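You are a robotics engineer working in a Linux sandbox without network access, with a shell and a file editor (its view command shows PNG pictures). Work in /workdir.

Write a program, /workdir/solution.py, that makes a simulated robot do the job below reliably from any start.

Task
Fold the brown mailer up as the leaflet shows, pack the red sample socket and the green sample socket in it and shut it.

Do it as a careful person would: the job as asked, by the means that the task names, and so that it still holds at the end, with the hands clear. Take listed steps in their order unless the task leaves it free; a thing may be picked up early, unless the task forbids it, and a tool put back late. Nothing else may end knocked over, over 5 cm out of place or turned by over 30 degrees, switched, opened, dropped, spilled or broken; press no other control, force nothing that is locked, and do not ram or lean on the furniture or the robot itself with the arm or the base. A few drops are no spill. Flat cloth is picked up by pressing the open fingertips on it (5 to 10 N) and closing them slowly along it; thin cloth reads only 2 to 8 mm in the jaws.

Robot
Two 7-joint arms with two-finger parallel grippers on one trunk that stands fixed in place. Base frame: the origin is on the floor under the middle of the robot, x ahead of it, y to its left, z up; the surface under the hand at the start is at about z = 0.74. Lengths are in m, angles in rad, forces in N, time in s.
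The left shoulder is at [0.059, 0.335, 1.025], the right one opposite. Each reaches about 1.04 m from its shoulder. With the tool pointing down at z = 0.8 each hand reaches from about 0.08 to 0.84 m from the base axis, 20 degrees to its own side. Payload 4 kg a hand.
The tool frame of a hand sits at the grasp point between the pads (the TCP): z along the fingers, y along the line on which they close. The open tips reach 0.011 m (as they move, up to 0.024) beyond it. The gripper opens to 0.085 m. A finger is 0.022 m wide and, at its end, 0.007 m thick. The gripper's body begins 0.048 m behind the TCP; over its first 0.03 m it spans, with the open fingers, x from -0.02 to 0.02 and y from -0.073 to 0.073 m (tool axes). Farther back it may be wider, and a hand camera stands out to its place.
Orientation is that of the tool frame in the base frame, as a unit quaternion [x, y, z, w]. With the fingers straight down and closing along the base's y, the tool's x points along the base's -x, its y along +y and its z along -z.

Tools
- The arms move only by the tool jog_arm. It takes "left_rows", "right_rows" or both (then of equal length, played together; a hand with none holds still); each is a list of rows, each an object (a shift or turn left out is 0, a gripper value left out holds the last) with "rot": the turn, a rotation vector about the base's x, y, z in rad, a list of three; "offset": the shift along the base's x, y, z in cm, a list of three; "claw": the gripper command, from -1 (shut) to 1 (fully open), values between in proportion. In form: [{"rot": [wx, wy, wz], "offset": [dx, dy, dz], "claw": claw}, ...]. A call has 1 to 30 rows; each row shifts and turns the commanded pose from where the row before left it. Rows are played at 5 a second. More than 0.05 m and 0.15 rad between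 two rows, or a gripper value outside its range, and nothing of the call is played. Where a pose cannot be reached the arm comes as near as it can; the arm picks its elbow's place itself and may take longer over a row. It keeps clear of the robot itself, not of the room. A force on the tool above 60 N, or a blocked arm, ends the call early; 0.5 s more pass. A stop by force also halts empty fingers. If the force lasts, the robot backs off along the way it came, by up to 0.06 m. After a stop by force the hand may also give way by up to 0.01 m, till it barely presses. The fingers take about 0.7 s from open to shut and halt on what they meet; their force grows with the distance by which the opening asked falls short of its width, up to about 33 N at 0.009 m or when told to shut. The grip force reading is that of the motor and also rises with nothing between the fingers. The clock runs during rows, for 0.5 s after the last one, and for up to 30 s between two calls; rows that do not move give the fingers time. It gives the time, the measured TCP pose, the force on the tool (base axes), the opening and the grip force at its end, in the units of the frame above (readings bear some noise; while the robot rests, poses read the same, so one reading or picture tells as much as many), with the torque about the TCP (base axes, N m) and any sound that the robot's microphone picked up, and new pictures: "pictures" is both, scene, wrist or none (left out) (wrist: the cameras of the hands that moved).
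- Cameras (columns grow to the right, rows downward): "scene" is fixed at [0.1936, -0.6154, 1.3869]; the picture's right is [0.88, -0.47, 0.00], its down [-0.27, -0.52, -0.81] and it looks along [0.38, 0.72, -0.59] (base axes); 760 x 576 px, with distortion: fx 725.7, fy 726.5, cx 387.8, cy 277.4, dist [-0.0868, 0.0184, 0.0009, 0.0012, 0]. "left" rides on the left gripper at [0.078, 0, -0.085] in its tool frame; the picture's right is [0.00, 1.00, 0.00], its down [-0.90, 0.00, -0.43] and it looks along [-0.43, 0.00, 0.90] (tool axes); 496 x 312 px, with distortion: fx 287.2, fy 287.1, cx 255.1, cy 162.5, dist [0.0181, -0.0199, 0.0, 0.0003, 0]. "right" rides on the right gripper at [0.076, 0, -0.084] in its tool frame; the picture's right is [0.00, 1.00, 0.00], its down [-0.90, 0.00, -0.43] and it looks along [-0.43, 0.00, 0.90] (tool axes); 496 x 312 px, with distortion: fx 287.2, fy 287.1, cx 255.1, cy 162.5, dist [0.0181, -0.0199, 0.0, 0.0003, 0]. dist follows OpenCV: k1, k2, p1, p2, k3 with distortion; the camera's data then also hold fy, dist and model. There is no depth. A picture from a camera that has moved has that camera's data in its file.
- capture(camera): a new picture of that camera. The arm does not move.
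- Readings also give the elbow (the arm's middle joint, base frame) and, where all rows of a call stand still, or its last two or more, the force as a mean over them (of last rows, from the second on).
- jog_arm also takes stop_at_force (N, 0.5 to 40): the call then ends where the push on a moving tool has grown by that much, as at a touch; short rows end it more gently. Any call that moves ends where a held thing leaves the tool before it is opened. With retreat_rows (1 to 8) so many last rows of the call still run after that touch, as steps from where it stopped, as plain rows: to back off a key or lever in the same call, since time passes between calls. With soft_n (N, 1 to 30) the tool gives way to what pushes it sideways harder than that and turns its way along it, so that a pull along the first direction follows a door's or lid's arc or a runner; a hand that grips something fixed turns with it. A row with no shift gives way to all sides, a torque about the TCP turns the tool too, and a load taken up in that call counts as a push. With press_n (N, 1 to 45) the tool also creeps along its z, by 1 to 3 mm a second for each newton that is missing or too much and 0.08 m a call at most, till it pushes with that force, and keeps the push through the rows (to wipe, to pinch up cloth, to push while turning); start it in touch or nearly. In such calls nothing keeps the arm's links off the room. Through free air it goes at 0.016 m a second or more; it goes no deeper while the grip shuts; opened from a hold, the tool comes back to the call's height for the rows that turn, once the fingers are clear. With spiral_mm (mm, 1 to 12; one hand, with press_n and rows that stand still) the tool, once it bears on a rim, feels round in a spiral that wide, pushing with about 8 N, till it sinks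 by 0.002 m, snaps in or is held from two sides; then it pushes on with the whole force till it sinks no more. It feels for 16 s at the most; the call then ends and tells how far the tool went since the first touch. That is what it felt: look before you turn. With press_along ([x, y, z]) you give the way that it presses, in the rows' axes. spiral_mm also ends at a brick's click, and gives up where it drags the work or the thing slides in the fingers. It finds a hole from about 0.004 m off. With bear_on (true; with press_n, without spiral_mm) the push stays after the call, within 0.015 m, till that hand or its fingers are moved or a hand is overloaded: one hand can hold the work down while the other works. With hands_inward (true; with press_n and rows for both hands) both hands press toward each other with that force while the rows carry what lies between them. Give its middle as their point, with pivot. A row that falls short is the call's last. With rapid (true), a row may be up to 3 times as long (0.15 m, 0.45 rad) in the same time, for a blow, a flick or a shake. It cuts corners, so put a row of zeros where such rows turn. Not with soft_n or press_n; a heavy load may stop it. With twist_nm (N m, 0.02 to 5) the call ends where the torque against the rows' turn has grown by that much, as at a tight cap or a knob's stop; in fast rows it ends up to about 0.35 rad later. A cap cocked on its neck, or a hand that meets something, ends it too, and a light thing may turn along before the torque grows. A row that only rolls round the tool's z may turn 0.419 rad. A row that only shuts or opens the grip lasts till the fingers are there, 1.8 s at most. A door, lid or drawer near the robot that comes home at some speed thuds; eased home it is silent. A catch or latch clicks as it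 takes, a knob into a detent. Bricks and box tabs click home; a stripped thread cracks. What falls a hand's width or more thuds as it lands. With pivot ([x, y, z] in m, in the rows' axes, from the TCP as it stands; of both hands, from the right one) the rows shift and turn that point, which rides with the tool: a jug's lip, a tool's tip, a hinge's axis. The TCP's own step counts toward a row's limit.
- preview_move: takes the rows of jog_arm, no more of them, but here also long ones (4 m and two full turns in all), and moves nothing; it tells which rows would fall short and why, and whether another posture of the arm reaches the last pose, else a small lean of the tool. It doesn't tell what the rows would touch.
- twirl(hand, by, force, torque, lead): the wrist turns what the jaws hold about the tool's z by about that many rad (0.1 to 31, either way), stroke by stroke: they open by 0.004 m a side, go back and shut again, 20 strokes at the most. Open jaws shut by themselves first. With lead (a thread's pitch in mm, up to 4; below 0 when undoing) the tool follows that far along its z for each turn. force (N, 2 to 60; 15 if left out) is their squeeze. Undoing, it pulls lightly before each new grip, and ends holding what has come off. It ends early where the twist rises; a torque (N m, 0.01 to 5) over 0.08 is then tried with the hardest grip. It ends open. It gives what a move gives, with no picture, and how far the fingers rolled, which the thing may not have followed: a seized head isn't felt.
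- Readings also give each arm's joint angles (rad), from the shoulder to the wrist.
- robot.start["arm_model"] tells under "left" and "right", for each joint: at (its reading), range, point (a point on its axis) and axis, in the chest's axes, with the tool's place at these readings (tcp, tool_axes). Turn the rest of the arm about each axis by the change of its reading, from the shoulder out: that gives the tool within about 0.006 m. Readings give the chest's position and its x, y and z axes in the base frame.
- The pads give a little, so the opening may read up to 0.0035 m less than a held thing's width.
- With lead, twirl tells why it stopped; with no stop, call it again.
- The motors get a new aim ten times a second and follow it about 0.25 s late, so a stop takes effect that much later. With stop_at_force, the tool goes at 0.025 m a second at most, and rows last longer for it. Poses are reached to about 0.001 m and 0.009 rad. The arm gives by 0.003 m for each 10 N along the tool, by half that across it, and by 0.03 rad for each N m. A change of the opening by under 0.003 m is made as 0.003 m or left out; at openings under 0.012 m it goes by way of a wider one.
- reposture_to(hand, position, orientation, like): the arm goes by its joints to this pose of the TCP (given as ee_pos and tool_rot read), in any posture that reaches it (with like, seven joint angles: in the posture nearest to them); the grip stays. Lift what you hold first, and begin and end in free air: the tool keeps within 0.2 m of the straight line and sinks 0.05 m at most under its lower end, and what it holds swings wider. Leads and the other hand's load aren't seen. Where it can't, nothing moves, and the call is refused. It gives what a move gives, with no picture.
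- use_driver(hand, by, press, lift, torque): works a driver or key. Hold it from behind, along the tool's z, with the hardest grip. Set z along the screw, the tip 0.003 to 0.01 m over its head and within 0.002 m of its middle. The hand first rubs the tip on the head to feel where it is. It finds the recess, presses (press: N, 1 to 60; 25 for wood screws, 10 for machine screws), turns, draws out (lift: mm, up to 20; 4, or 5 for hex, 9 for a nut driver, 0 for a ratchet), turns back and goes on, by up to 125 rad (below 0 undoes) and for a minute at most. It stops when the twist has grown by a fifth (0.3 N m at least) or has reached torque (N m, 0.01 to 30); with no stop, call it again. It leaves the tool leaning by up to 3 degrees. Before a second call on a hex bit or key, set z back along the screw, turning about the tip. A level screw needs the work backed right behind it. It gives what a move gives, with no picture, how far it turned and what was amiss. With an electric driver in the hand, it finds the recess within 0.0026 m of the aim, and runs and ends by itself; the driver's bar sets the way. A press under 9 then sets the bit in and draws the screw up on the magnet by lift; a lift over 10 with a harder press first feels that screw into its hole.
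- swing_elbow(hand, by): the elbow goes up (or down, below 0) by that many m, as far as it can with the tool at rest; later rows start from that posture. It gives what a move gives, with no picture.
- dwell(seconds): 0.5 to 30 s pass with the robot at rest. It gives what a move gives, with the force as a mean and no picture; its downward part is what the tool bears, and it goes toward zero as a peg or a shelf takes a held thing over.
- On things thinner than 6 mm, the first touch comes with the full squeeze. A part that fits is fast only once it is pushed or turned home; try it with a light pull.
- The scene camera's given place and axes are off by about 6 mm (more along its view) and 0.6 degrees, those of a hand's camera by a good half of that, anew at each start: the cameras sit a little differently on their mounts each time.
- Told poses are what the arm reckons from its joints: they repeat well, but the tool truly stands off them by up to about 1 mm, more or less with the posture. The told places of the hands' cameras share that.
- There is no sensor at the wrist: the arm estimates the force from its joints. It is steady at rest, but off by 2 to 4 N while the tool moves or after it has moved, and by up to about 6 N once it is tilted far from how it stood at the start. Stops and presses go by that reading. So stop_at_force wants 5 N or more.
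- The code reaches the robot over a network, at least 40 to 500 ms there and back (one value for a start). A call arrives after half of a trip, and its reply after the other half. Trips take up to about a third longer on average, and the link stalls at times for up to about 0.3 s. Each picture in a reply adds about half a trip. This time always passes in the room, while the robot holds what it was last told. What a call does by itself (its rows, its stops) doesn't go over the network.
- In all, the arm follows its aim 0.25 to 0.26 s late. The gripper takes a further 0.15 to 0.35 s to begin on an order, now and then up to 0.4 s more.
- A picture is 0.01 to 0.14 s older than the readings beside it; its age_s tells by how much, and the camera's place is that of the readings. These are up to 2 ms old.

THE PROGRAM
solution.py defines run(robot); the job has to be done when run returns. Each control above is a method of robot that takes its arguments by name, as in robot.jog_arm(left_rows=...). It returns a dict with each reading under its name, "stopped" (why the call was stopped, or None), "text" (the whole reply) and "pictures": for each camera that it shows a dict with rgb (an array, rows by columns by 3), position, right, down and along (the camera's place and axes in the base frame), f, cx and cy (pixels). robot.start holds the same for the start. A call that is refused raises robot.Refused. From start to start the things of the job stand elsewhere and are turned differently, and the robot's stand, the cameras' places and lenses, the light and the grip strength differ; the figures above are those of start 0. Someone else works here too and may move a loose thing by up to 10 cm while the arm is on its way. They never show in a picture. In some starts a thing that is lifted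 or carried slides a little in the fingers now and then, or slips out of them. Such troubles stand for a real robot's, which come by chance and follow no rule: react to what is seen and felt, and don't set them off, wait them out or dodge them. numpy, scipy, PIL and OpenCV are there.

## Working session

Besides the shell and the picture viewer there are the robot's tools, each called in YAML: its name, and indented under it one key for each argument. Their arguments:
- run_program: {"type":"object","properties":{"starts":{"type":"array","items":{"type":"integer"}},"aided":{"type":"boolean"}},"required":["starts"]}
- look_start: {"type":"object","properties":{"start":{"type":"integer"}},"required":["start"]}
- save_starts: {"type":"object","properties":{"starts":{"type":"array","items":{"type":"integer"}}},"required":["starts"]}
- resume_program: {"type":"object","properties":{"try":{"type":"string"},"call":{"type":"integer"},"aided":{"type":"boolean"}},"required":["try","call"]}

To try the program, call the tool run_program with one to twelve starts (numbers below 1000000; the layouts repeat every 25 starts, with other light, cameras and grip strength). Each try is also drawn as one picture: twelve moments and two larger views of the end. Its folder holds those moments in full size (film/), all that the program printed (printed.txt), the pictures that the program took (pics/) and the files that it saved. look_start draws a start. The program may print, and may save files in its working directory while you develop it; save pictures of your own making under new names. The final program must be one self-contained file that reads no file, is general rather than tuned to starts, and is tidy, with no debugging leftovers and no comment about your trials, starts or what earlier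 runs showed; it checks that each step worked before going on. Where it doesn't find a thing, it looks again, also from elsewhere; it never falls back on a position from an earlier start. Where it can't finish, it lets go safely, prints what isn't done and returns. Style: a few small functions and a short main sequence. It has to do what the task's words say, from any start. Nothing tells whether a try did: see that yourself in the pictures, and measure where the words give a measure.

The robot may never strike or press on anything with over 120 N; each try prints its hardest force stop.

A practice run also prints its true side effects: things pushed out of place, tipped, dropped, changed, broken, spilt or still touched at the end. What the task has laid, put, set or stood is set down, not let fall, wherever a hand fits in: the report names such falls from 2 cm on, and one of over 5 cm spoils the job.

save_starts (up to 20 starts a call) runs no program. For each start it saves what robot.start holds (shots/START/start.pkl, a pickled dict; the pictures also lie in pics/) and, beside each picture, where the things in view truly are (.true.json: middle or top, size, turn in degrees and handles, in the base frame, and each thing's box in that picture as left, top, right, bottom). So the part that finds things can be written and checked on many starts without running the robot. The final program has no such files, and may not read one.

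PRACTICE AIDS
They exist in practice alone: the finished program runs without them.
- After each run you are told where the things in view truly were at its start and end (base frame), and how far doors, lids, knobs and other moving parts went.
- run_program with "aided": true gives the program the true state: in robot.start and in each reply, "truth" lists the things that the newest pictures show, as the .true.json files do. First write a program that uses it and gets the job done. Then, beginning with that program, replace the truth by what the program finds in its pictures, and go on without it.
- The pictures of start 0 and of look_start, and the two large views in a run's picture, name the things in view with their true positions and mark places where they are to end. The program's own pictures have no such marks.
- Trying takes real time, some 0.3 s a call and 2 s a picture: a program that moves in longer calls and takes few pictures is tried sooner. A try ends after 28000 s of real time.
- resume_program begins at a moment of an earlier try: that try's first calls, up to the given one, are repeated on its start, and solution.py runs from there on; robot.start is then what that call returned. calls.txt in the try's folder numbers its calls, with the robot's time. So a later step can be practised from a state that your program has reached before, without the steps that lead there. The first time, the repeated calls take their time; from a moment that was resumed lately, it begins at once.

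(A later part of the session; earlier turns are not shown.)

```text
truly, parts that move: socket lid turns from 0 (shut) to 115 (open) degrees: -0 at the start, -0 to -0 on the way, -0 at the end; socket lid turns from 0 (shut) to 115 (open) degrees: -0 at the start, -0 to -0 on the way, -0 at the end; brown mailer right back ear turns from 90 (shut) to 0 (open) degrees: 0 at the start, -28.6 to 147 on the way, 89.5 at the end; brown mailer right outer wall turns from 90 (shut) to 0 (open) degrees: -0 at the start, -0.1 to 90.4 on the way, 89.6 at the end; brown mailer right wall top turns from 90 (shut) to 0 (open) degrees: 0 at the start, -0.9 to 98.6 on the way, 91.2 at the end; brown mailer right inner wall turns from 90 (shut) to 0 (open) degrees: 0 at the start, 0 to 109.4 on the way, 88.2 at the end; brown mailer right lid wing turns from 90 (shut) to 0 (open) degrees: 0 at the start, -1.1 to 169.3 on the way, 94.7 at the end; brown mailer back wall turns from 90 (shut) to 0 (open) degrees: -0 at the start, -0 to 148.5 on the way, 91.1 at the end

start 205: the program ran to its end; ended at 831 s after 347 calls; force stops 0; side effects: none; picture: runs/061_start205/film.png
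truly, at the start (base frame, m): brown mailer middle [0.395, 0.037, 0.741], turned -86.0 degrees; red sample socket middle [0.522, 0.271, 0.768], turned -152.0 degrees; brown mailer inside top [0.399, 0.037, 0.743], turned -86.0 degrees; green sample socket middle [0.526, -0.193, 0.768], turned -18.0 degrees; socket lid middle [0.524, 0.267, 0.794], turned to -0.0 degrees (shut 0.0, open 115.0); brown mailer left back ear middle [0.474, 0.156, 0.741], turned to 0.0 degrees (shut 90.0, open 0.0); brown mailer left lid wing middle [0.562, 0.156, 0.741], turned to 0.0 degrees (shut 90.0, open 0.0); brown mailer left wall top middle [0.384, 0.202, 0.741], turned to 0.0 degrees (shut 90.0, open 0.0); brown mailer left inner wall middle [0.381, 0.24, 0.741], turned to 0.0 degrees (shut 90.0, open 0.0); brown mailer left outer wall middle [0.386, 0.165, 0.741], turned to -0.0 degrees (shut 90.0, open 0.0); yellow plug middle [0.444, 0.392, 0.746], turned 90.0 degrees; socket lid middle [0.527, -0.189, 0.794], turned to -0.0 degrees (shut 0.0, open 115.0); brown mailer back wall middle [0.483, 0.043, 0.741], turned to -0.0 degrees (shut 90.0, open 0.0); brown mailer lid middle [0.57, 0.049, 0.741], turned to -0.0 degrees (shut 90.0, open 0.0); green plug middle [0.392, 0.392, 0.746], turned 90.0 degrees; brown mailer left front ear middle [0.3, 0.145, 0.741], turned to -0.0 degrees (shut 90.0, open 0.0)
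truly, at the end (base frame, m): brown mailer left wall top middle [0.411, 0.123, 0.81], turned to 91.8 degrees (shut 90.0, open 0.0); brown mailer right wall top middle [0.406, -0.058, 0.811], turned to 89.0 degrees (shut 90.0, open 0.0); brown mailer left lid wing middle [0.412, 0.112, 0.783], turned to 94.6 degrees (shut 90.0, open 0.0); brown mailer right lid wing middle [0.408, -0.048, 0.783], turned to 93.3 degrees (shut 90.0, open 0.0); brown mailer left outer wall middle [0.411, 0.126, 0.776], turned to 89.6 degrees (shut 90.0, open 0.0); brown mailer right outer wall middle [0.406, -0.061, 0.776], turned to 89.6 degrees (shut 90.0, open 0.0); brown mailer left inner wall middle [0.411, 0.119, 0.776], turned to 87.6 degrees (shut 90.0, open 0.0); brown mailer right inner wall middle [0.406, -0.054, 0.777], turned to 90.4 degrees (shut 90.0, open 0.0); brown mailer lid middle [0.409, 0.032, 0.808], turned to 91.4 degrees (shut 90.0, open 0.0); brown mailer front wall middle [0.354, 0.034, 0.776], turned to 89.3 degrees (shut 90.0, open 0.0); brown mailer tuck flap middle [0.357, 0.034, 0.775], turned to 88.2 degrees (shut 90.0, open 0.0); brown mailer back wall middle [0.462, 0.031, 0.776], turned to 91.1 degrees (shut 90.0, open 0.0); caged glass middle [0.463, -0.345, 0.794], turned 0.0 degrees; green plug middle [0.392, 0.392, 0.746], turned 90.0 degrees; yellow plug middle [0.444, 0.392, 0.746], turned 90.0 degrees; red plug middle [0.34, 0.392, 0.746], turned 90.0 degrees
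truly, parts that move: socket lid turns from 0 (shut) to 115 (open) degrees: -0 at the start, -0 to -0 on the way, -0 at the end; brown mailer left back ear turns from 90 (shut) to 0 (open) degrees: 0 at the start, -29.8 to 147 on the way, 89.5 at the end; brown mailer left lid wing turns from 90 (shut) to 0 (open) degrees: 0 at the start, -0.5 to 172 on the way, 94.6 at the end; brown mailer left wall top turns from 90 (shut) to 0 (open) degrees: 0 at the start, -0.1 to 97.3 on the way, 91.8 at the end; brown mailer left inner wall turns from 90 (shut) to 0 (open) degrees: 0 at the start, 0 to 109 on the way, 87.6 at the end; brown mailer left outer wall turns from 90 (shut) to 0 (open) degrees: -0 at the start, -0 to 90.4 on the way, 89.6 at the end; socket lid turns from 0 (shut) to 115 (open) degrees: -0 at the start, -0 to -0 on the way, -0 at the end; brown mailer back wall turns from 90 (shut) to 0 (open) degrees: -0 at the start, -0 to 148.9 on the way, 91.1 at the end

start 207: the program ran to its end; ended at 865 s after 389 calls; force stops 0; side effects: none; picture: runs/061_start207/film.png
truly, at the start (base frame, m): brown mailer middle [0.419, -0.062, 0.741], turned -102.0 degrees; red sample socket middle [0.588, 0.143, 0.768], turned -72.0 degrees; brown mailer inside top [0.423, -0.063, 0.743], turned -102.0 degrees; green sample socket middle [0.649, -0.28, 0.768], turned -94.0 degrees; socket lid middle [0.591, 0.144, 0.794], turned to -0.0 degrees (shut 0.0, open 115.0); brown mailer left inner wall middle [0.463, 0.136, 0.741], turned to 0.0 degrees (shut 90.0, open 0.0); brown mailer left wall top middle [0.455, 0.1, 0.741], turned to 0.0 degrees (shut 90.0, open 0.0); brown mailer left back ear middle [0.529, 0.03, 0.741],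 turned to 0.0 degrees (shut 90.0, open 0.0); brown mailer left outer wall middle [0.447, 0.063, 0.741], turned to -0.0 degrees (shut 90.0, open 0.0); caged glass middle [0.463, -0.445, 0.794], turned 0.0 degrees; brown mailer left lid wing middle [0.613, 0.005, 0.741], turned to 0.0 degrees (shut 90.0, open 0.0); yellow plug middle [0.444, 0.292, 0.746], turned 90.0 degrees; brown mailer left front ear middle [0.359, 0.068, 0.741], turned to -0.0 degrees (shut 90.0, open 0.0); brown mailer right inner wall middle [0.375, -0.261, 0.741], turned to 0.0 degrees (shut 90.0, open 0.0); brown mailer right wall top middle [0.383, -0.224, 0.741], turned to 0.0 degrees (shut 90.0, open 0.0); green plug middle [0.392, 0.292, 0.746], turned 90.0 degrees
truly, at the end (base frame, m): brown mailer left wall top middle [0.448, 0.029, 0.81], turned to 92.3 degrees (shut 90.0, open 0.0); brown mailer right wall top middle [0.426, -0.15, 0.811], turned to 88.0 degrees (shut 90.0, open 0.0); brown mailer left lid wing middle [0.448, 0.019, 0.783], turned to 94.2 degrees (shut 90.0, open 0.0); brown mailer right lid wing middle [0.428, -0.14, 0.783], turned to 93.6 degrees (shut 90.0, open 0.0); brown mailer left outer wall middle [0.448, 0.032, 0.776], turned to 89.6 degrees (shut 90.0, open 0.0); brown mailer left inner wall middle [0.448, 0.025, 0.776], turned to 87.1 degrees (shut 90.0, open 0.0); brown mailer right outer wall middle [0.425, -0.153, 0.776], turned to 89.6 degrees (shut 90.0, open 0.0); brown mailer right inner wall middle [0.426, -0.146, 0.777], turned to 91.4 degrees (shut 90.0, open 0.0); brown mailer lid middle [0.437, -0.061, 0.808], turned to 91.4 degrees (shut 90.0, open 0.0); brown mailer front wall middle [0.383, -0.054, 0.776], turned to 89.3 degrees (shut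 90.0, open 0.0); brown mailer tuck flap middle [0.386, -0.054, 0.775], turned to 88.2 degrees (shut 90.0, open 0.0); brown mailer back wall middle [0.49, -0.067, 0.776], turned to 91.1 degrees (shut 90.0, open 0.0); yellow plug middle [0.444, 0.292, 0.746], turned 90.0 degrees; caged glass middle [0.463, -0.445, 0.794], turned 0.0 degrees; green plug middle [0.392, 0.292, 0.746], turned 90.0 degrees; red plug middle [0.34, 0.292, 0.746], turned 90.0 degrees
truly, parts that move: socket lid turns from 0 (shut) to 115 (open) degrees: -0 at the start, -0 to -0 on the way, -0 at the end; brown mailer left inner wall turns from 90 (shut) to 0 (open) degrees: 0 at the start, 0 to 109.3 on the way, 87.1 at the end; brown mailer left wall top turns from 90 (shut) to 0 (open) degrees: 0 at the start, -0.1 to 98.6 on the way, 92.3 at the end; brown mailer left back ear turns from 90 (shut) to 0 (open) degrees: 0 at the start, -28.6 to 145.9 on the way, 89.5 at the end; brown mailer left outer wall turns from 90 (shut) to 0 (open) degrees: -0 at the start, -0 to 90.4 on the way, 89.6 at the end; brown mailer left lid wing turns from 90 (shut) to 0 (open) degrees: 0 at the start, -0.1 to 172 on the way, 94.2 at the end; brown mailer left front ear turns from 90 (shut) to 0 (open) degrees: -0 at the start, -35.6 to 146.4 on the way, 89.5 at the end; brown mailer right inner wall turns from 90 (shut) to 0 (open) degrees: 0 at the start, 0 to 109.5 on the way, 91.4 at the end

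start 210: the program ran to its end; ended at 801 s after 336 calls; force stops 0; side effects: none; picture: runs/061_start210/film.png
truly, at the start (base frame, m): brown mailer middle [0.467, -0.087, 0.741], turned -88.0 degrees; red sample socket middle [0.593, 0.155, 0.768], turned -105.0 degrees; brown mailer inside top [0.471, -0.087, 0.743], turned -88.0 degrees; green sample socket middle [0.74, -0.304, 0.768], turned -26.0 degrees; socket lid middle [0.597, 0.154, 0.794], turned to -0.0 degrees (shut 0.0, open 115.0); brown mailer left inner wall middle [0.462, 0.116, 0.741], turned to 0.0 degrees (shut 90.0, open 0.0); brown mailer left wall top middle [0.463, 0.079, 0.741], turned to 0.0 degrees (shut 90.0, open 0.0); yellow plug middle [0.494, 0.292, 0.746], turned 90.0 degrees; brown mailer left outer wall middle [0.464, 0.041, 0.741], turned to -0.0 degrees (shut 90.0, open 0.0); green plug middle [0.442, 0.292, 0.746], turned 90.0 degrees; brown mailer left back ear middle [0.551, 0.029, 0.741], turned to 0.0 degrees (shut 90.0, open 0.0); red plug middle [0.39, 0.292, 0.746], turned 90.0 degrees; brown mailer left lid wing middle [0.639, 0.025, 0.741], turned to 0.0 degrees (shut 90.0, open 0.0); brown mailer left front ear middle [0.377, 0.025, 0.741], turned to -0.0 degrees (shut 90.0, open 0.0); caged glass middle [0.513, -0.445, 0.794], turned 0.0 degrees; brown mailer right inner wall middle [0.473, -0.29, 0.741], turned to 0.0 degrees (shut 90.0, open 0.0)
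truly, at the end (base frame, m): brown mailer right wall top middle [0.475, -0.18, 0.811], turned to 89.9 degrees (shut 90.0, open 0.0); brown mailer left wall top middle [0.476, 0.0, 0.811], turned to 86.6 degrees (shut 90.0, open 0.0); brown mailer right lid wing middle [0.477, -0.17, 0.783], turned to 93.4 degrees (shut 90.0, open 0.0); brown mailer left lid wing middle [0.478, -0.01, 0.783], turned to 94.7 degrees (shut 90.0, open 0.0); brown mailer right outer wall middle [0.475, -0.183, 0.776], turned to 89.6 degrees (shut 90.0, open 0.0); brown mailer left outer wall middle [0.476, 0.004, 0.776], turned to 89.6 degrees (shut 90.0, open 0.0); brown mailer right inner wall middle [0.475, -0.176, 0.777], turned to 89.5 degrees (shut 90.0, open 0.0); brown mailer left inner wall middle [0.476, -0.003, 0.777], turned to 92.8 degrees (shut 90.0, open 0.0); brown mailer lid middle [0.476, -0.09, 0.808], turned to 91.4 degrees (shut 90.0, open 0.0); brown mailer front wall middle [0.421, -0.09, 0.776], turned to 89.3 degrees (shut 90.0, open 0.0); brown mailer tuck flap middle [0.424, -0.09, 0.775], turned to 88.2 degrees (shut 90.0, open 0.0); brown mailer back wall middle [0.529, -0.09, 0.776], turned to 91.1 degrees (shut 90.0, open 0.0); caged glass middle [0.513, -0.445, 0.794], turned 0.0 degrees; thumb nut middle [0.363, -0.425, 0.747], turned -90.0 degrees; green plug middle [0.442, 0.292, 0.746], turned 90.0 degrees; yellow plug middle [0.494, 0.292, 0.746], turned 90.0 degrees
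truly, parts that move: socket lid turns from 0 (shut) to 115 (open) degrees: -0 at the start, -0 to -0 on the way, -0 at the end; brown mailer left inner wall turns from 90 (shut) to 0 (open) degrees: 0 at the start, 0 to 110.2 on the way, 92.8 at the end; brown mailer left wall top turns from 90 (shut) to 0 (open) degrees: 0 at the start, -0.7 to 98 on the way, 86.6 at the end; brown mailer left outer wall turns from 90 (shut) to 0 (open) degrees: -0 at the start, -0.1 to 90.4 on the way, 89.6 at the end; brown mailer left back ear turns from 90 (shut) to 0 (open) degrees: 0 at the start, -27.8 to 146.9 on the way, 89.5 at the end; brown mailer left lid wing turns from 90 (shut) to 0 (open) degrees: 0 at the start, -0.4 to 169.7 on the way, 94.7 at the end; brown mailer left front ear turns from 90 (shut) to 0 (open) degrees: -0 at the start, -33.9 to 144.2 on the way, 89.5 at the end; brown mailer right inner wall turns from 90 (shut) to 0 (open) degrees: 0 at the start, 0 to 109.7 on the way, 89.5 at the end

start 213: the program ran to its end; ended at 921 s after 366 calls; force stops 0; side effects: none; picture: runs/061_start213/film.png
truly, at the start (base frame, m): brown mailer middle [0.484, -0.017, 0.741], turned -120.0 degrees; red sample socket middle [0.67, 0.194, 0.768], turned -81.0 degrees; brown mailer inside top [0.488, -0.019, 0.743], turned -120.0 degrees; green sample socket middle [0.593, -0.279, 0.768], turned 131.0 degrees; brown mailer right wall top middle [0.401, -0.16, 0.741], turned to 0.0 degrees (shut 90.0, open 0.0); brown mailer right outer wall middle [0.42, -0.127, 0.741], turned to -0.0 degrees (shut 90.0, open 0.0); brown mailer right inner wall middle [0.383, -0.192, 0.741], turned to 0.0 degrees (shut 90.0, open 0.0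); brown mailer right back ear middle [0.503, -0.159, 0.741], turned to 0.0 degrees (shut 90.0, open 0.0); socket lid middle [0.589, -0.282, 0.794], turned to -0.0 degrees (shut 0.0, open 115.0); brown mailer right front ear middle [0.352, -0.072, 0.741], turned to -0.0 degrees (shut 90.0, open 0.0); brown mailer right lid wing middle [0.582, -0.197, 0.741], turned to 0.0 degrees (shut 90.0, open 0.0); brown mailer back wall middle [0.561, -0.061, 0.741], turned to -0.0 degrees (shut 90.0, open 0.0); caged glass middle [0.513, -0.395, 0.794], turned 0.0 degrees; brown mailer front wall middle [0.408, 0.027, 0.741], turned to 0.0 degrees (shut 90.0, open 0.0); green plug middle [0.442, 0.342, 0.746], turned 90.0 degrees; thumb nut middle [0.363, -0.375, 0.747], turned -90.0 degrees
truly, at the end (base frame, m): brown mailer left wall top middle [0.494, 0.071, 0.811], turned to 88.2 degrees (shut 90.0, open 0.0); brown mailer right wall top middle [0.49, -0.11, 0.811], turned to 88.1 degrees (shut 90.0, open 0.0); brown mailer left lid wing middle [0.495, 0.06, 0.783], turned to 94.8 degrees (shut 90.0, open 0.0); brown mailer right lid wing middle [0.492, -0.099, 0.783], turned to 94.9 degrees (shut 90.0, open 0.0); brown mailer left outer wall middle [0.494, 0.074, 0.776], turned to 89.6 degrees (shut 90.0, open 0.0); brown mailer left inner wall middle [0.494, 0.067, 0.777], turned to 91.2 degrees (shut 90.0, open 0.0); brown mailer right outer wall middle [0.49, -0.113, 0.776], turned to 89.6 degrees (shut 90.0, open 0.0); brown mailer right inner wall middle [0.49, -0.106, 0.777], turned to 91.3 degrees (shut 90.0, open 0.0); brown mailer lid middle [0.492, -0.019, 0.808], turned to 91.4 degrees (shut 90.0, open 0.0); brown mailer front wall middle [0.437, -0.018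, 0.776], turned to 89.3 degrees (shut 90.0, open 0.0); brown mailer tuck flap middle [0.44, -0.018, 0.775], turned to 88.2 degrees (shut 90.0, open 0.0); brown mailer back wall middle [0.545, -0.021, 0.776], turned to 91.1 degrees (shut 90.0, open 0.0); caged glass middle [0.513, -0.395, 0.794], turned 0.0 degrees; yellow plug middle [0.494, 0.342, 0.746], turned 90.0 degrees; green plug middle [0.442, 0.342, 0.746], turned 90.0 degrees; red plug middle [0.39, 0.342, 0.746], turned 90.0 degrees
truly, parts that move: brown mailer right wall top turns from 90 (shut) to 0 (open) degrees: 0 at the start, -0.2 to 98.2 on the way, 88.1 at the end; brown mailer right outer wall turns from 90 (shut) to 0 (open) degrees: -0 at the start, -0 to 90.4 on the way, 89.6 at the end; brown mailer right inner wall turns from 90 (shut) to 0 (open) degrees: 0 at the start, 0 to 105.2 on the way, 91.3 at the end; brown mailer right back ear turns from 90 (shut) to 0 (open) degrees: 0 at the start, -28.4 to 146 on the way, 89.5 at the end; socket lid turns from 0 (shut) to 115 (open) degrees: -0 at the start, -0 to -0 on the way, -0 at the end; brown mailer right front ear turns from 90 (shut) to 0 (open) degrees: -0 at the start, -27.9 to 147 on the way, 89.5 at the end; brown mailer right lid wing turns from 90 (shut) to 0 (open) degrees: 0 at the start, -1.3 to 172 on the way, 94.9 at the end; brown mailer back wall turns from 90 (shut) to 0 (open) degrees: -0 at the start, -0 to 148.5 on the way, 91.1 at the end

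start 220: the program ran to its end; ended at 693 s after 308 calls; force stops 0; side effects: none; picture: runs/061_start220/film.png
truly, at the start (base frame, m): brown mailer middle [0.399, 0.031, 0.741], turned -90.0 degrees; red sample socket middle [0.625, 0.313, 0.768], turned 120.0 degrees; brown mailer inside top [0.403, 0.031, 0.743], turned -90.0 degrees; green sample socket middle [0.564, -0.223, 0.768], turned 171.0 degrees; socket lid middle [0.563, -0.227, 0.794], turned to -0.0 degrees (shut 0.0, open 115.0); brown mailer right back ear middle [0.486, -0.082, 0.741], turned to 0.0 degrees (shut 90.0, open 0.0); caged glass middle [0.513, -0.345, 0.794], turned 0.0 degrees; brown mailer right lid wing middle [0.575, -0.075, 0.741], turned to 0.0 degrees (shut 90.0, open 0.0); brown mailer right inner wall middle [0.4, -0.172, 0.741], turned to 0.0 degrees (shut 90.0, open 0.0); brown mailer right wall top middle [0.4, -0.135, 0.741], turned to 0.0 degrees (shut 90.0, open 0.0); brown mailer right outer wall middle [0.399, -0.097, 0.741], turned to -0.0 degrees (shut 90.0, open 0.0); brown mailer left wall top middle [0.398, 0.197, 0.741], turned to 0.0 degrees (shut 90.0, open 0.0); brown mailer left outer wall middle [0.398, 0.159, 0.741], turned to -0.0 degrees (shut 90.0, open 0.0); brown mailer left inner wall middle [0.398, 0.234, 0.741], turned to 0.0 degrees (shut 90.0, open 0.0); brown mailer back wall middle [0.488, 0.032, 0.741], turned to -0.0 degrees (shut 90.0, open 0.0); brown mailer lid middle [0.574, 0.032, 0.741], turned to -0.0 degrees (shut 90.0, open 0.0)
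truly, at the end (base frame, m): brown mailer middle [0.433, 0.031, 0.741], turned -87.0 degrees; red sample socket middle [0.459, 0.248, 0.765], turned -96.0 degrees; brown mailer inside top [0.437, 0.032, 0.743], turned -87.0 degrees; green sample socket middle [0.564, -0.223, 0.768], turned 171.0 degrees; brown mailer left lid wing middle [0.485, 0.141, 0.863], turned to -0.2 degrees (shut 90.0, open 0.0); brown mailer right lid wing middle [0.495, -0.073, 0.863], turned to -0.1 degrees (shut 90.0, open 0.0); brown mailer tuck flap middle [0.493, 0.034, 0.946], turned to 1.0 degrees (shut 90.0, open 0.0); brown mailer right wall top middle [0.437, -0.059, 0.811], turned to 90.1 degrees (shut 90.0, open 0.0); brown mailer left wall top middle [0.429, 0.122, 0.81], turned to 91.4 degrees (shut 90.0, open 0.0); brown mailer lid middle [0.49, 0.034, 0.863], turned to -1.4 degrees (shut 90.0, open 0.0); brown mailer right outer wall middle [0.437, -0.062, 0.776], turned to 89.6 degrees (shut 90.0, open 0.0); brown mailer left outer wall middle [0.429, 0.125, 0.776], turned to 89.6 degrees (shut 90.0, open 0.0); brown mailer right inner wall middle [0.437, -0.055, 0.777], turned to 89.3 degrees (shut 90.0, open 0.0); brown mailer left inner wall middle [0.429, 0.118, 0.776], turned to 88.0 degrees (shut 90.0, open 0.0); brown mailer right front ear middle [0.407, -0.06, 0.775], turned to 89.5 degrees (shut 90.0, open 0.0); brown mailer left front ear middle [0.398, 0.12, 0.775], turned to 89.5 degrees (shut 90.0, open 0.0)
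truly, parts that move: socket lid turns from 0 (shut) to 115 (open) degrees: -0 at the start, -0 to -0 on the way, -0 at the end; brown mailer right back ear turns from 90 (shut) to 0 (open) degrees: 0 at the start, -29.5 to 146.5 on the way, 89.5 at the end; brown mailer right lid wing turns from 90 (shut) to 0 (open) degrees: 0 at the start, -1.3 to 0.2 on the way, -0.1 at the end; brown mailer right inner wall turns from 90 (shut) to 0 (open) degrees: 0 at the start, 0 to 109 on the way, 89.3 at the end; brown mailer right wall top turns from 90 (shut) to 0 (open) degrees: 0 at the start, -0.8 to 98.8 on the way, 90.1 at the end; brown mailer right outer wall turns from 90 (shut) to 0 (open) degrees: -0 at the start, -0.1 to 90.4 on the way, 89.6 at the end; brown mailer left wall top turns from 90 (shut) to 0 (open) degrees: 0 at the start, 0 to 97.6 on the way, 91.4 at the end; brown mailer left outer wall turns from 90 (shut) to 0 (open) degrees: -0 at the start, -0.1 to 90.4 on the way, 89.6 at the end
A step broke off: the fingers did not get round the red socket
A step broke off: the fingers did not get round the red socket
A step broke off: the fingers did not get round the red socket
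A step broke off: the fingers did not get round the red socket

start 221: the program ran to its end; ended at 848 s after 350 calls; force stops 0; side effects: none; picture: runs/061_start221/film.png
truly, at the start (base frame, m): brown mailer middle [0.488, -0.019, 0.741], turned -76.0 degrees; red sample socket middle [0.749, 0.281, 0.768], turned 14.0 degrees; brown mailer inside top [0.492, -0.018, 0.743], turned -76.0 degrees; green sample socket middle [0.67, -0.219, 0.768], turned -78.0 degrees; brown mailer right wall top middle [0.527, -0.18, 0.741], turned to 0.0 degrees (shut 90.0, open 0.0); socket lid middle [0.674, -0.218, 0.794], turned to -0.0 degrees (shut 0.0, open 115.0); brown mailer right inner wall middle [0.536, -0.216, 0.741], turned to 0.0 degrees (shut 90.0, open 0.0); brown mailer right outer wall middle [0.518, -0.143, 0.741], turned to -0.0 degrees (shut 90.0, open 0.0); caged glass middle [0.563, -0.345, 0.794], turned 0.0 degrees; brown mailer right front ear middle [0.431, -0.15, 0.741], turned to -0.0 degrees (shut 90.0, open 0.0); brown mailer right back ear middle [0.6, -0.109, 0.741], turned to 0.0 degrees (shut 90.0, open 0.0); thumb nut middle [0.413, -0.325, 0.747], turned -90.0 degrees; brown mailer front wall middle [0.402, -0.04, 0.741], turned to 0.0 degrees (shut 90.0, open 0.0); brown mailer back wall middle [0.574, 0.002, 0.741], turned to -0.0 degrees (shut 90.0, open 0.0); brown mailer right lid wing middle [0.684, -0.081, 0.741], turned to 0.0 degrees (shut 90.0, open 0.0); thumb nut middle [0.413, -0.385, 0.747], turned -90.0 degrees
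truly, at the end (base frame, m): brown mailer left wall top middle [0.479, 0.072, 0.811], turned to 87.3 degrees (shut 90.0, open 0.0); brown mailer right wall top middle [0.5, -0.107, 0.811], turned to 89.5 degrees (shut 90.0, open 0.0); brown mailer left lid wing middle [0.482, 0.063, 0.783], turned to 93.3 degrees (shut 90.0, open 0.0); brown mailer right lid wing middle [0.501, -0.097, 0.783], turned to 94.5 degrees (shut 90.0, open 0.0); brown mailer left outer wall middle [0.479, 0.075, 0.776], turned to 89.6 degrees (shut 90.0, open 0.0); brown mailer right outer wall middle [0.501, -0.11, 0.776], turned to 89.6 degrees (shut 90.0, open 0.0); brown mailer left inner wall middle [0.48, 0.068, 0.777], turned to 92.0 degrees (shut 90.0, open 0.0); brown mailer right inner wall middle [0.5, -0.103, 0.777], turned to 89.9 degrees (shut 90.0, open 0.0); brown mailer lid middle [0.49, -0.018, 0.808], turned to 91.4 degrees (shut 90.0, open 0.0); brown mailer front wall middle [0.436, -0.024, 0.776], turned to 89.3 degrees (shut 90.0, open 0.0); brown mailer tuck flap middle [0.439, -0.024, 0.775], turned to 88.2 degrees (shut 90.0, open 0.0); brown mailer back wall middle [0.543, -0.011, 0.776], turned to 91.1 degrees (shut 90.0, open 0.0); caged glass middle [0.563, -0.345, 0.794], turned 0.0 degrees; thumb nut middle [0.413, -0.325, 0.747], turned -90.0 degrees; thumb nut middle [0.413, -0.385, 0.747], turned -90.0 degrees; red plug middle [0.44, 0.392, 0.746], turned 90.0 degrees
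truly, parts that move: brown mailer right wall top turns from 90 (shut) to 0 (open) degrees: 0 at the start, -0.7 to 98.9 on the way, 89.5 at the end; socket lid turns from 0 (shut) to 115 (open) degrees: -0 at the start, -0 to -0 on the way, -0 at the end; brown mailer right inner wall turns from 90 (shut) to 0 (open) degrees: 0 at the start, 0 to 109 on the way, 89.9 at the end; brown mailer right outer wall turns from 90 (shut) to 0 (open) degrees: -0 at the start, -0.1 to 90.3 on the way, 89.6 at the end; brown mailer right front ear turns from 90 (shut) to 0 (open) degrees: -0 at the start, -27.9 to 145.6 on the way, 89.5 at the end; brown mailer right back ear turns from 90 (shut) to 0 (open) degrees: 0 at the start, -28.5 to 147.2 on the way, 89.5 at the end; brown mailer front wall turns from 90 (shut) to 0 (open) degrees: 0 at the start, 0 to 147.2 on the way, 89.3 at the end; brown mailer back wall turns from 90 (shut) to 0 (open) degrees: -0 at the start, -0 to 148.5 on the way, 91.1 at the end

start 222: the program ran to its end; ended at 849 s after 355 calls; force stops 0; side effects: none; picture: runs/061_start222/film.png
truly, at the start (base frame, m): brown mailer middle [0.336, 0.031, 0.741], turned -106.0 degrees; red sample socket middle [0.576, 0.287, 0.768], turned 107.0 degrees; brown mailer inside top [0.34, 0.029, 0.743], turned -106.0 degrees; green sample socket middle [0.57, -0.228, 0.768], turned 159.0 degrees; socket lid middle [0.572, 0.286, 0.794], turned to -0.0 degrees (shut 0.0, open 115.0); socket lid middle [0.568, -0.231, 0.794], turned to -0.0 degrees (shut 0.0, open 115.0); brown mailer left inner wall middle [0.394, 0.225, 0.741], turned to 0.0 degrees (shut 90.0, open 0.0); caged glass middle [0.413, -0.345, 0.794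], turned 0.0 degrees; brown mailer left wall top middle [0.383, 0.19, 0.741], turned to 0.0 degrees (shut 90.0, open 0.0); brown mailer right lid wing middle [0.474, -0.122, 0.741], turned to 0.0 degrees (shut 90.0, open 0.0); brown mailer left back ear middle [0.452, 0.115, 0.741], turned to 0.0 degrees (shut 90.0, open 0.0); brown mailer left outer wall middle [0.373, 0.153, 0.741], turned to -0.0 degrees (shut 90.0, open 0.0); brown mailer left lid wing middle [0.535, 0.084, 0.741], turned to 0.0 degrees (shut 90.0, open 0.0); yellow plug middle [0.394, 0.392, 0.746], turned 90.0 degrees; brown mailer right back ear middle [0.388, -0.103, 0.741], turned to 0.0 degrees (shut 90.0, open 0.0); brown mailer tuck flap middle [0.584, -0.043, 0.741], turned to -0.0 degrees (shut 90.0, open 0.0)
truly, at the end (base frame, m): brown mailer left wall top middle [0.432, 0.116, 0.811], turned to 90.3 degrees (shut 90.0, open 0.0); brown mailer right wall top middle [0.411, -0.063, 0.811], turned to 88.3 degrees (shut 90.0, open 0.0); brown mailer left lid wing middle [0.433, 0.106, 0.783], turned to 93.7 degrees (shut 90.0, open 0.0); brown mailer right lid wing middle [0.414, -0.054, 0.783], turned to 93.4 degrees (shut 90.0, open 0.0); brown mailer left outer wall middle [0.433, 0.119, 0.776], turned to 89.6 degrees (shut 90.0, open 0.0); brown mailer right outer wall middle [0.411, -0.067, 0.776], turned to 89.6 degrees (shut 90.0, open 0.0); brown mailer left inner wall middle [0.432, 0.112, 0.777], turned to 89.1 degrees (shut 90.0, open 0.0); brown mailer right inner wall middle [0.411, -0.059, 0.777], turned to 91.1 degrees (shut 90.0, open 0.0); brown mailer lid middle [0.422, 0.026, 0.808], turned to 91.4 degrees (shut 90.0, open 0.0); brown mailer front wall middle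 [0.368, 0.033, 0.776], turned to 89.3 degrees (shut 90.0, open 0.0); brown mailer tuck flap middle [0.371, 0.032, 0.775], turned to 88.2 degrees (shut 90.0, open 0.0); brown mailer back wall middle [0.475, 0.02, 0.776], turned to 91.1 degrees (shut 90.0, open 0.0); caged glass middle [0.413, -0.345, 0.794], turned 0.0 degrees; yellow plug middle [0.394, 0.392, 0.746], turned 90.0 degrees; green plug middle [0.342, 0.392, 0.746], turned 90.0 degrees; thumb nut middle [0.263, -0.325, 0.747], turned -90.0 degrees
truly, parts that move: socket lid turns from 0 (shut) to 115 (open) degrees: -0 at the start, -0 to -0 on the way, -0 at the end; socket lid turns from 0 (shut) to 115 (open) degrees: -0 at the start, -0 to -0 on the way, -0 at the end; brown mailer left inner wall turns from 90 (shut) to 0 (open) degrees: 0 at the start, 0 to 109.6 on the way, 89.1 at the end; brown mailer left wall top turns from 90 (shut) to 0 (open) degrees: 0 at the start, -0.8 to 96.4 on the way, 90.3 at the end; brown mailer right lid wing turns from 90 (shut) to 0 (open) degrees: 0 at the start, -0.3 to 168.7 on the way, 93.4 at the end; brown mailer left back ear turns from 90 (shut) to 0 (open) degrees: 0 at the start, -30.3 to 149 on the way, 89.5 at the end; brown mailer left outer wall turns from 90 (shut) to 0 (open) degrees: -0 at the start, -0 to 90.4 on the way, 89.6 at the end; brown mailer left lid wing turns from 90 (shut) to 0 (open) degrees: 0 at the start, -0.7 to 169.2 on the way, 93.7 at the end

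start 223: the program ran to its end; ended at 810 s after 350 calls; force stops 0; side effects: none; picture: runs/061_start223/film.png
truly, at the start (base frame, m): brown mailer middle [0.493, -0.079, 0.741], turned -75.0 degrees; red sample socket middle [0.642, 0.229, 0.768], turned 16.0 degrees; brown mailer inside top [0.497, -0.078, 0.743], turned -75.0 degrees; green sample socket middle [0.714, -0.227, 0.768], turned -117.0 degrees; socket lid middle [0.641, 0.233, 0.794], turned to -0.0 degrees (shut 0.0, open 115.0); brown mailer left inner wall middle [0.439, 0.117, 0.741], turned to 0.0 degrees (shut 90.0, open 0.0); caged glass middle [0.563, -0.395, 0.794], turned 0.0 degrees; brown mailer left wall top middle [0.449, 0.081, 0.741], turned to 0.0 degrees (shut 90.0, open 0.0); brown mailer left back ear middle [0.547, 0.054, 0.741], turned to 0.0 degrees (shut 90.0, open 0.0); brown mailer left outer wall middle [0.459, 0.044, 0.741], turned to -0.0 degrees (shut 90.0, open 0.0); thumb nut middle [0.413, -0.375, 0.747], turned -90.0 degrees; brown mailer right front ear middle [0.44, -0.212, 0.741], turned to -0.0 degrees (shut 90.0, open 0.0); brown mailer left lid wing middle [0.633, 0.071, 0.741], turned to 0.0 degrees (shut 90.0, open 0.0); brown mailer right inner wall middle [0.548, -0.275, 0.741], turned to 0.0 degrees (shut 90.0, open 0.0); brown mailer right wall top middle [0.538, -0.239, 0.741], turned to 0.0 degrees (shut 90.0, open 0.0); green plug middle [0.492, 0.342, 0.746], turned 90.0 degrees
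truly, at the end (base frame, m): brown mailer right wall top middle [0.501, -0.166, 0.81], turned to 92.1 degrees (shut 90.0, open 0.0); brown mailer left wall top middle [0.496, 0.015, 0.811], turned to 85.0 degrees (shut 90.0, open 0.0); brown mailer right lid wing middle [0.503, -0.155, 0.783], turned to 94.8 degrees (shut 90.0, open 0.0); brown mailer left lid wing middle [0.498, 0.005, 0.783], turned to 93.6 degrees (shut 90.0, open 0.0); brown mailer right outer wall middle [0.501, -0.169, 0.776], turned to 89.6 degrees (shut 90.0, open 0.0); brown mailer left outer wall middle [0.496, 0.018, 0.776], turned to 89.6 degrees (shut 90.0, open 0.0); brown mailer right inner wall middle [0.501, -0.162, 0.776], turned to 87.3 degrees (shut 90.0, open 0.0); brown mailer left inner wall middle [0.496, 0.011, 0.777], turned to 94.4 degrees (shut 90.0, open 0.0); brown mailer lid middle [0.499, -0.075, 0.808], turned to 91.4 degrees (shut 90.0, open 0.0); brown mailer front wall middle [0.444, -0.077, 0.776], turned to 89.3 degrees (shut 90.0, open 0.0); brown mailer tuck flap middle [0.447, -0.077, 0.775], turned to 88.2 degrees (shut 90.0, open 0.0); brown mailer back wall middle [0.552, -0.074, 0.776], turned to 91.1 degrees (shut 90.0, open 0.0); caged glass middle [0.563, -0.395, 0.794], turned 0.0 degrees; thumb nut middle [0.413, -0.375, 0.747], turned -90.0 degrees; green plug middle [0.492, 0.342, 0.746], turned 90.0 degrees; red plug middle [0.44, 0.342, 0.746], turned 90.0 degrees
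truly, parts that move: socket lid turns from 0 (shut) to 115 (open) degrees: -0 at the start, -0 to -0 on the way, -0 at the end; brown mailer left inner wall turns from 90 (shut) to 0 (open) degrees: 0 at the start, 0 to 109.5 on the way, 94.4 at the end; brown mailer left wall top turns from 90 (shut) to 0 (open) degrees: 0 at the start, -0.2 to 94.6 on the way, 85 at the end; brown mailer left back ear turns from 90 (shut) to 0 (open) degrees: 0 at the start, -27.8 to 145.9 on the way, 89.5 at the end; brown mailer left outer wall turns from 90 (shut) to 0 (open) degrees: -0 at the start, -0 to 90.4 on the way, 89.6 at the end; brown mailer right front ear turns from 90 (shut) to 0 (open) degrees: -0 at the start, -27.9 to 145.1 on the way, 89.5 at the end; brown mailer left lid wing turns from 90 (shut) to 0 (open) degrees: 0 at the start, -1.6 to 172 on the way, 93.6 at the end; brown mailer right inner wall turns from 90 (shut) to 0 (open) degrees: 0 at the start, 0 to 106.7 on the way, 87.3 at the end

start 224: the program ran to its end; ended at 968 s after 424 calls; force stops 0; side effects: none; picture: runs/061_start224/film.png
truly, at the start (base frame, m): brown mailer middle [0.41, 0.029, 0.741], turned -66.0 degrees; red sample socket middle [0.681, 0.275, 0.768], turned -104.0 degrees; brown mailer inside top [0.413, 0.031, 0.743], turned -66.0 degrees; green sample socket middle [0.634, -0.188, 0.768], turned 23.0 degrees; blackened bulb middle [0.363, -0.495, 0.781], turned -90.0 degrees; new bulb middle [0.363, -0.435, 0.781], turned -90.0 degrees; bulb holder middle [0.363, -0.465, 0.75], turned -90.0 degrees; scrap tray middle [0.478, -0.63, 0.757], turned -90.0 degrees; red plug middle [0.39, 0.442, 0.746], turned 90.0 degrees; blue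 plug middle [0.338, 0.442, 0.746], turned 90.0 degrees; green plug middle [0.442, 0.442, 0.746], turned 90.0 degrees; yellow plug middle [0.494, 0.442, 0.746], turned 90.0 degrees; thumb nut middle [0.363, -0.335, 0.747], turned -90.0 degrees; thumb nut middle [0.363, -0.275, 0.747], turned -90.0 degrees; caged glass middle [0.513, -0.295, 0.794], turned 0.0 degrees; green bus bar middle [0.538, -0.755, 0.747], turned 0.0 degrees
truly, at the end (base frame, m): brown mailer left wall top middle [0.447, 0.121, 0.811], turned to 89.0 degrees (shut 90.0, open 0.0); brown mailer right wall top middle [0.447, -0.059, 0.811], turned to 88.9 degrees (shut 90.0, open 0.0); brown mailer left lid wing middle [0.448, 0.111, 0.783], turned to 94.1 degrees (shut 90.0, open 0.0); brown mailer right lid wing middle [0.449, -0.049, 0.783], turned to 94.5 degrees (shut 90.0, open 0.0); brown mailer left outer wall middle [0.447, 0.125, 0.776], turned to 89.6 degrees (shut 90.0, open 0.0); brown mailer right outer wall middle [0.447, -0.062, 0.776], turned to 89.6 degrees (shut 90.0, open 0.0); brown mailer left inner wall middle [0.447, 0.118, 0.777], turned to 90.4 degrees (shut 90.0, open 0.0); brown mailer right inner wall middle [0.447, -0.055, 0.777], turned to 90.5 degrees (shut 90.0, open 0.0); brown mailer lid middle [0.447, 0.031, 0.808], turned to 91.4 degrees (shut 90.0, open 0.0); brown mailer front wall middle [0.392, 0.031, 0.776], turned to 89.3 degrees (shut 90.0, open 0.0); brown mailer tuck flap middle [0.395, 0.031, 0.775], turned to 88.2 degrees (shut 90.0, open 0.0); brown mailer back wall middle [0.5, 0.031, 0.776], turned to 91.1 degrees (shut 90.0, open 0.0); caged glass middle [0.513, -0.295, 0.794], turned 0.0 degrees; thumb nut middle [0.363, -0.275, 0.747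], turned -90.0 degrees; thumb nut middle [0.363, -0.335, 0.747], turned -90.0 degrees; green plug middle [0.442, 0.442, 0.746], turned 90.0 degrees
truly, parts that move: brown mailer left back ear turns from 90 (shut) to 0 (open) degrees: 0 at the start, -30.6 to 146.3 on the way, 89.5 at the end; brown mailer left lid wing turns from 90 (shut) to 0 (open) degrees: 0 at the start, -0.2 to 172 on the way, 94.1 at the end; brown mailer left wall top turns from 90 (shut) to 0 (open) degrees: 0 at the start, -0.1 to 97.8 on the way, 89 at the end; brown mailer left inner wall turns from 90 (shut) to 0 (open) degrees: 0 at the start, 0 to 110 on the way, 90.4 at the end; brown mailer left outer wall turns from 90 (shut) to 0 (open) degrees: -0 at the start, -0 to 90.4 on the way, 89.6 at the end; socket lid turns from 0 (shut) to 115 (open) degrees: -0 at the start, -0 to -0 on the way, -0 at the end; brown mailer back wall turns from 90 (shut) to 0 (open) degrees: -0 at the start, -0 to 149.1 on the way, 91.1 at the end; socket lid turns from 0 (shut) to 115 (open) degrees: -0 at the start, -0 to -0 on the way, -0 at the end
```

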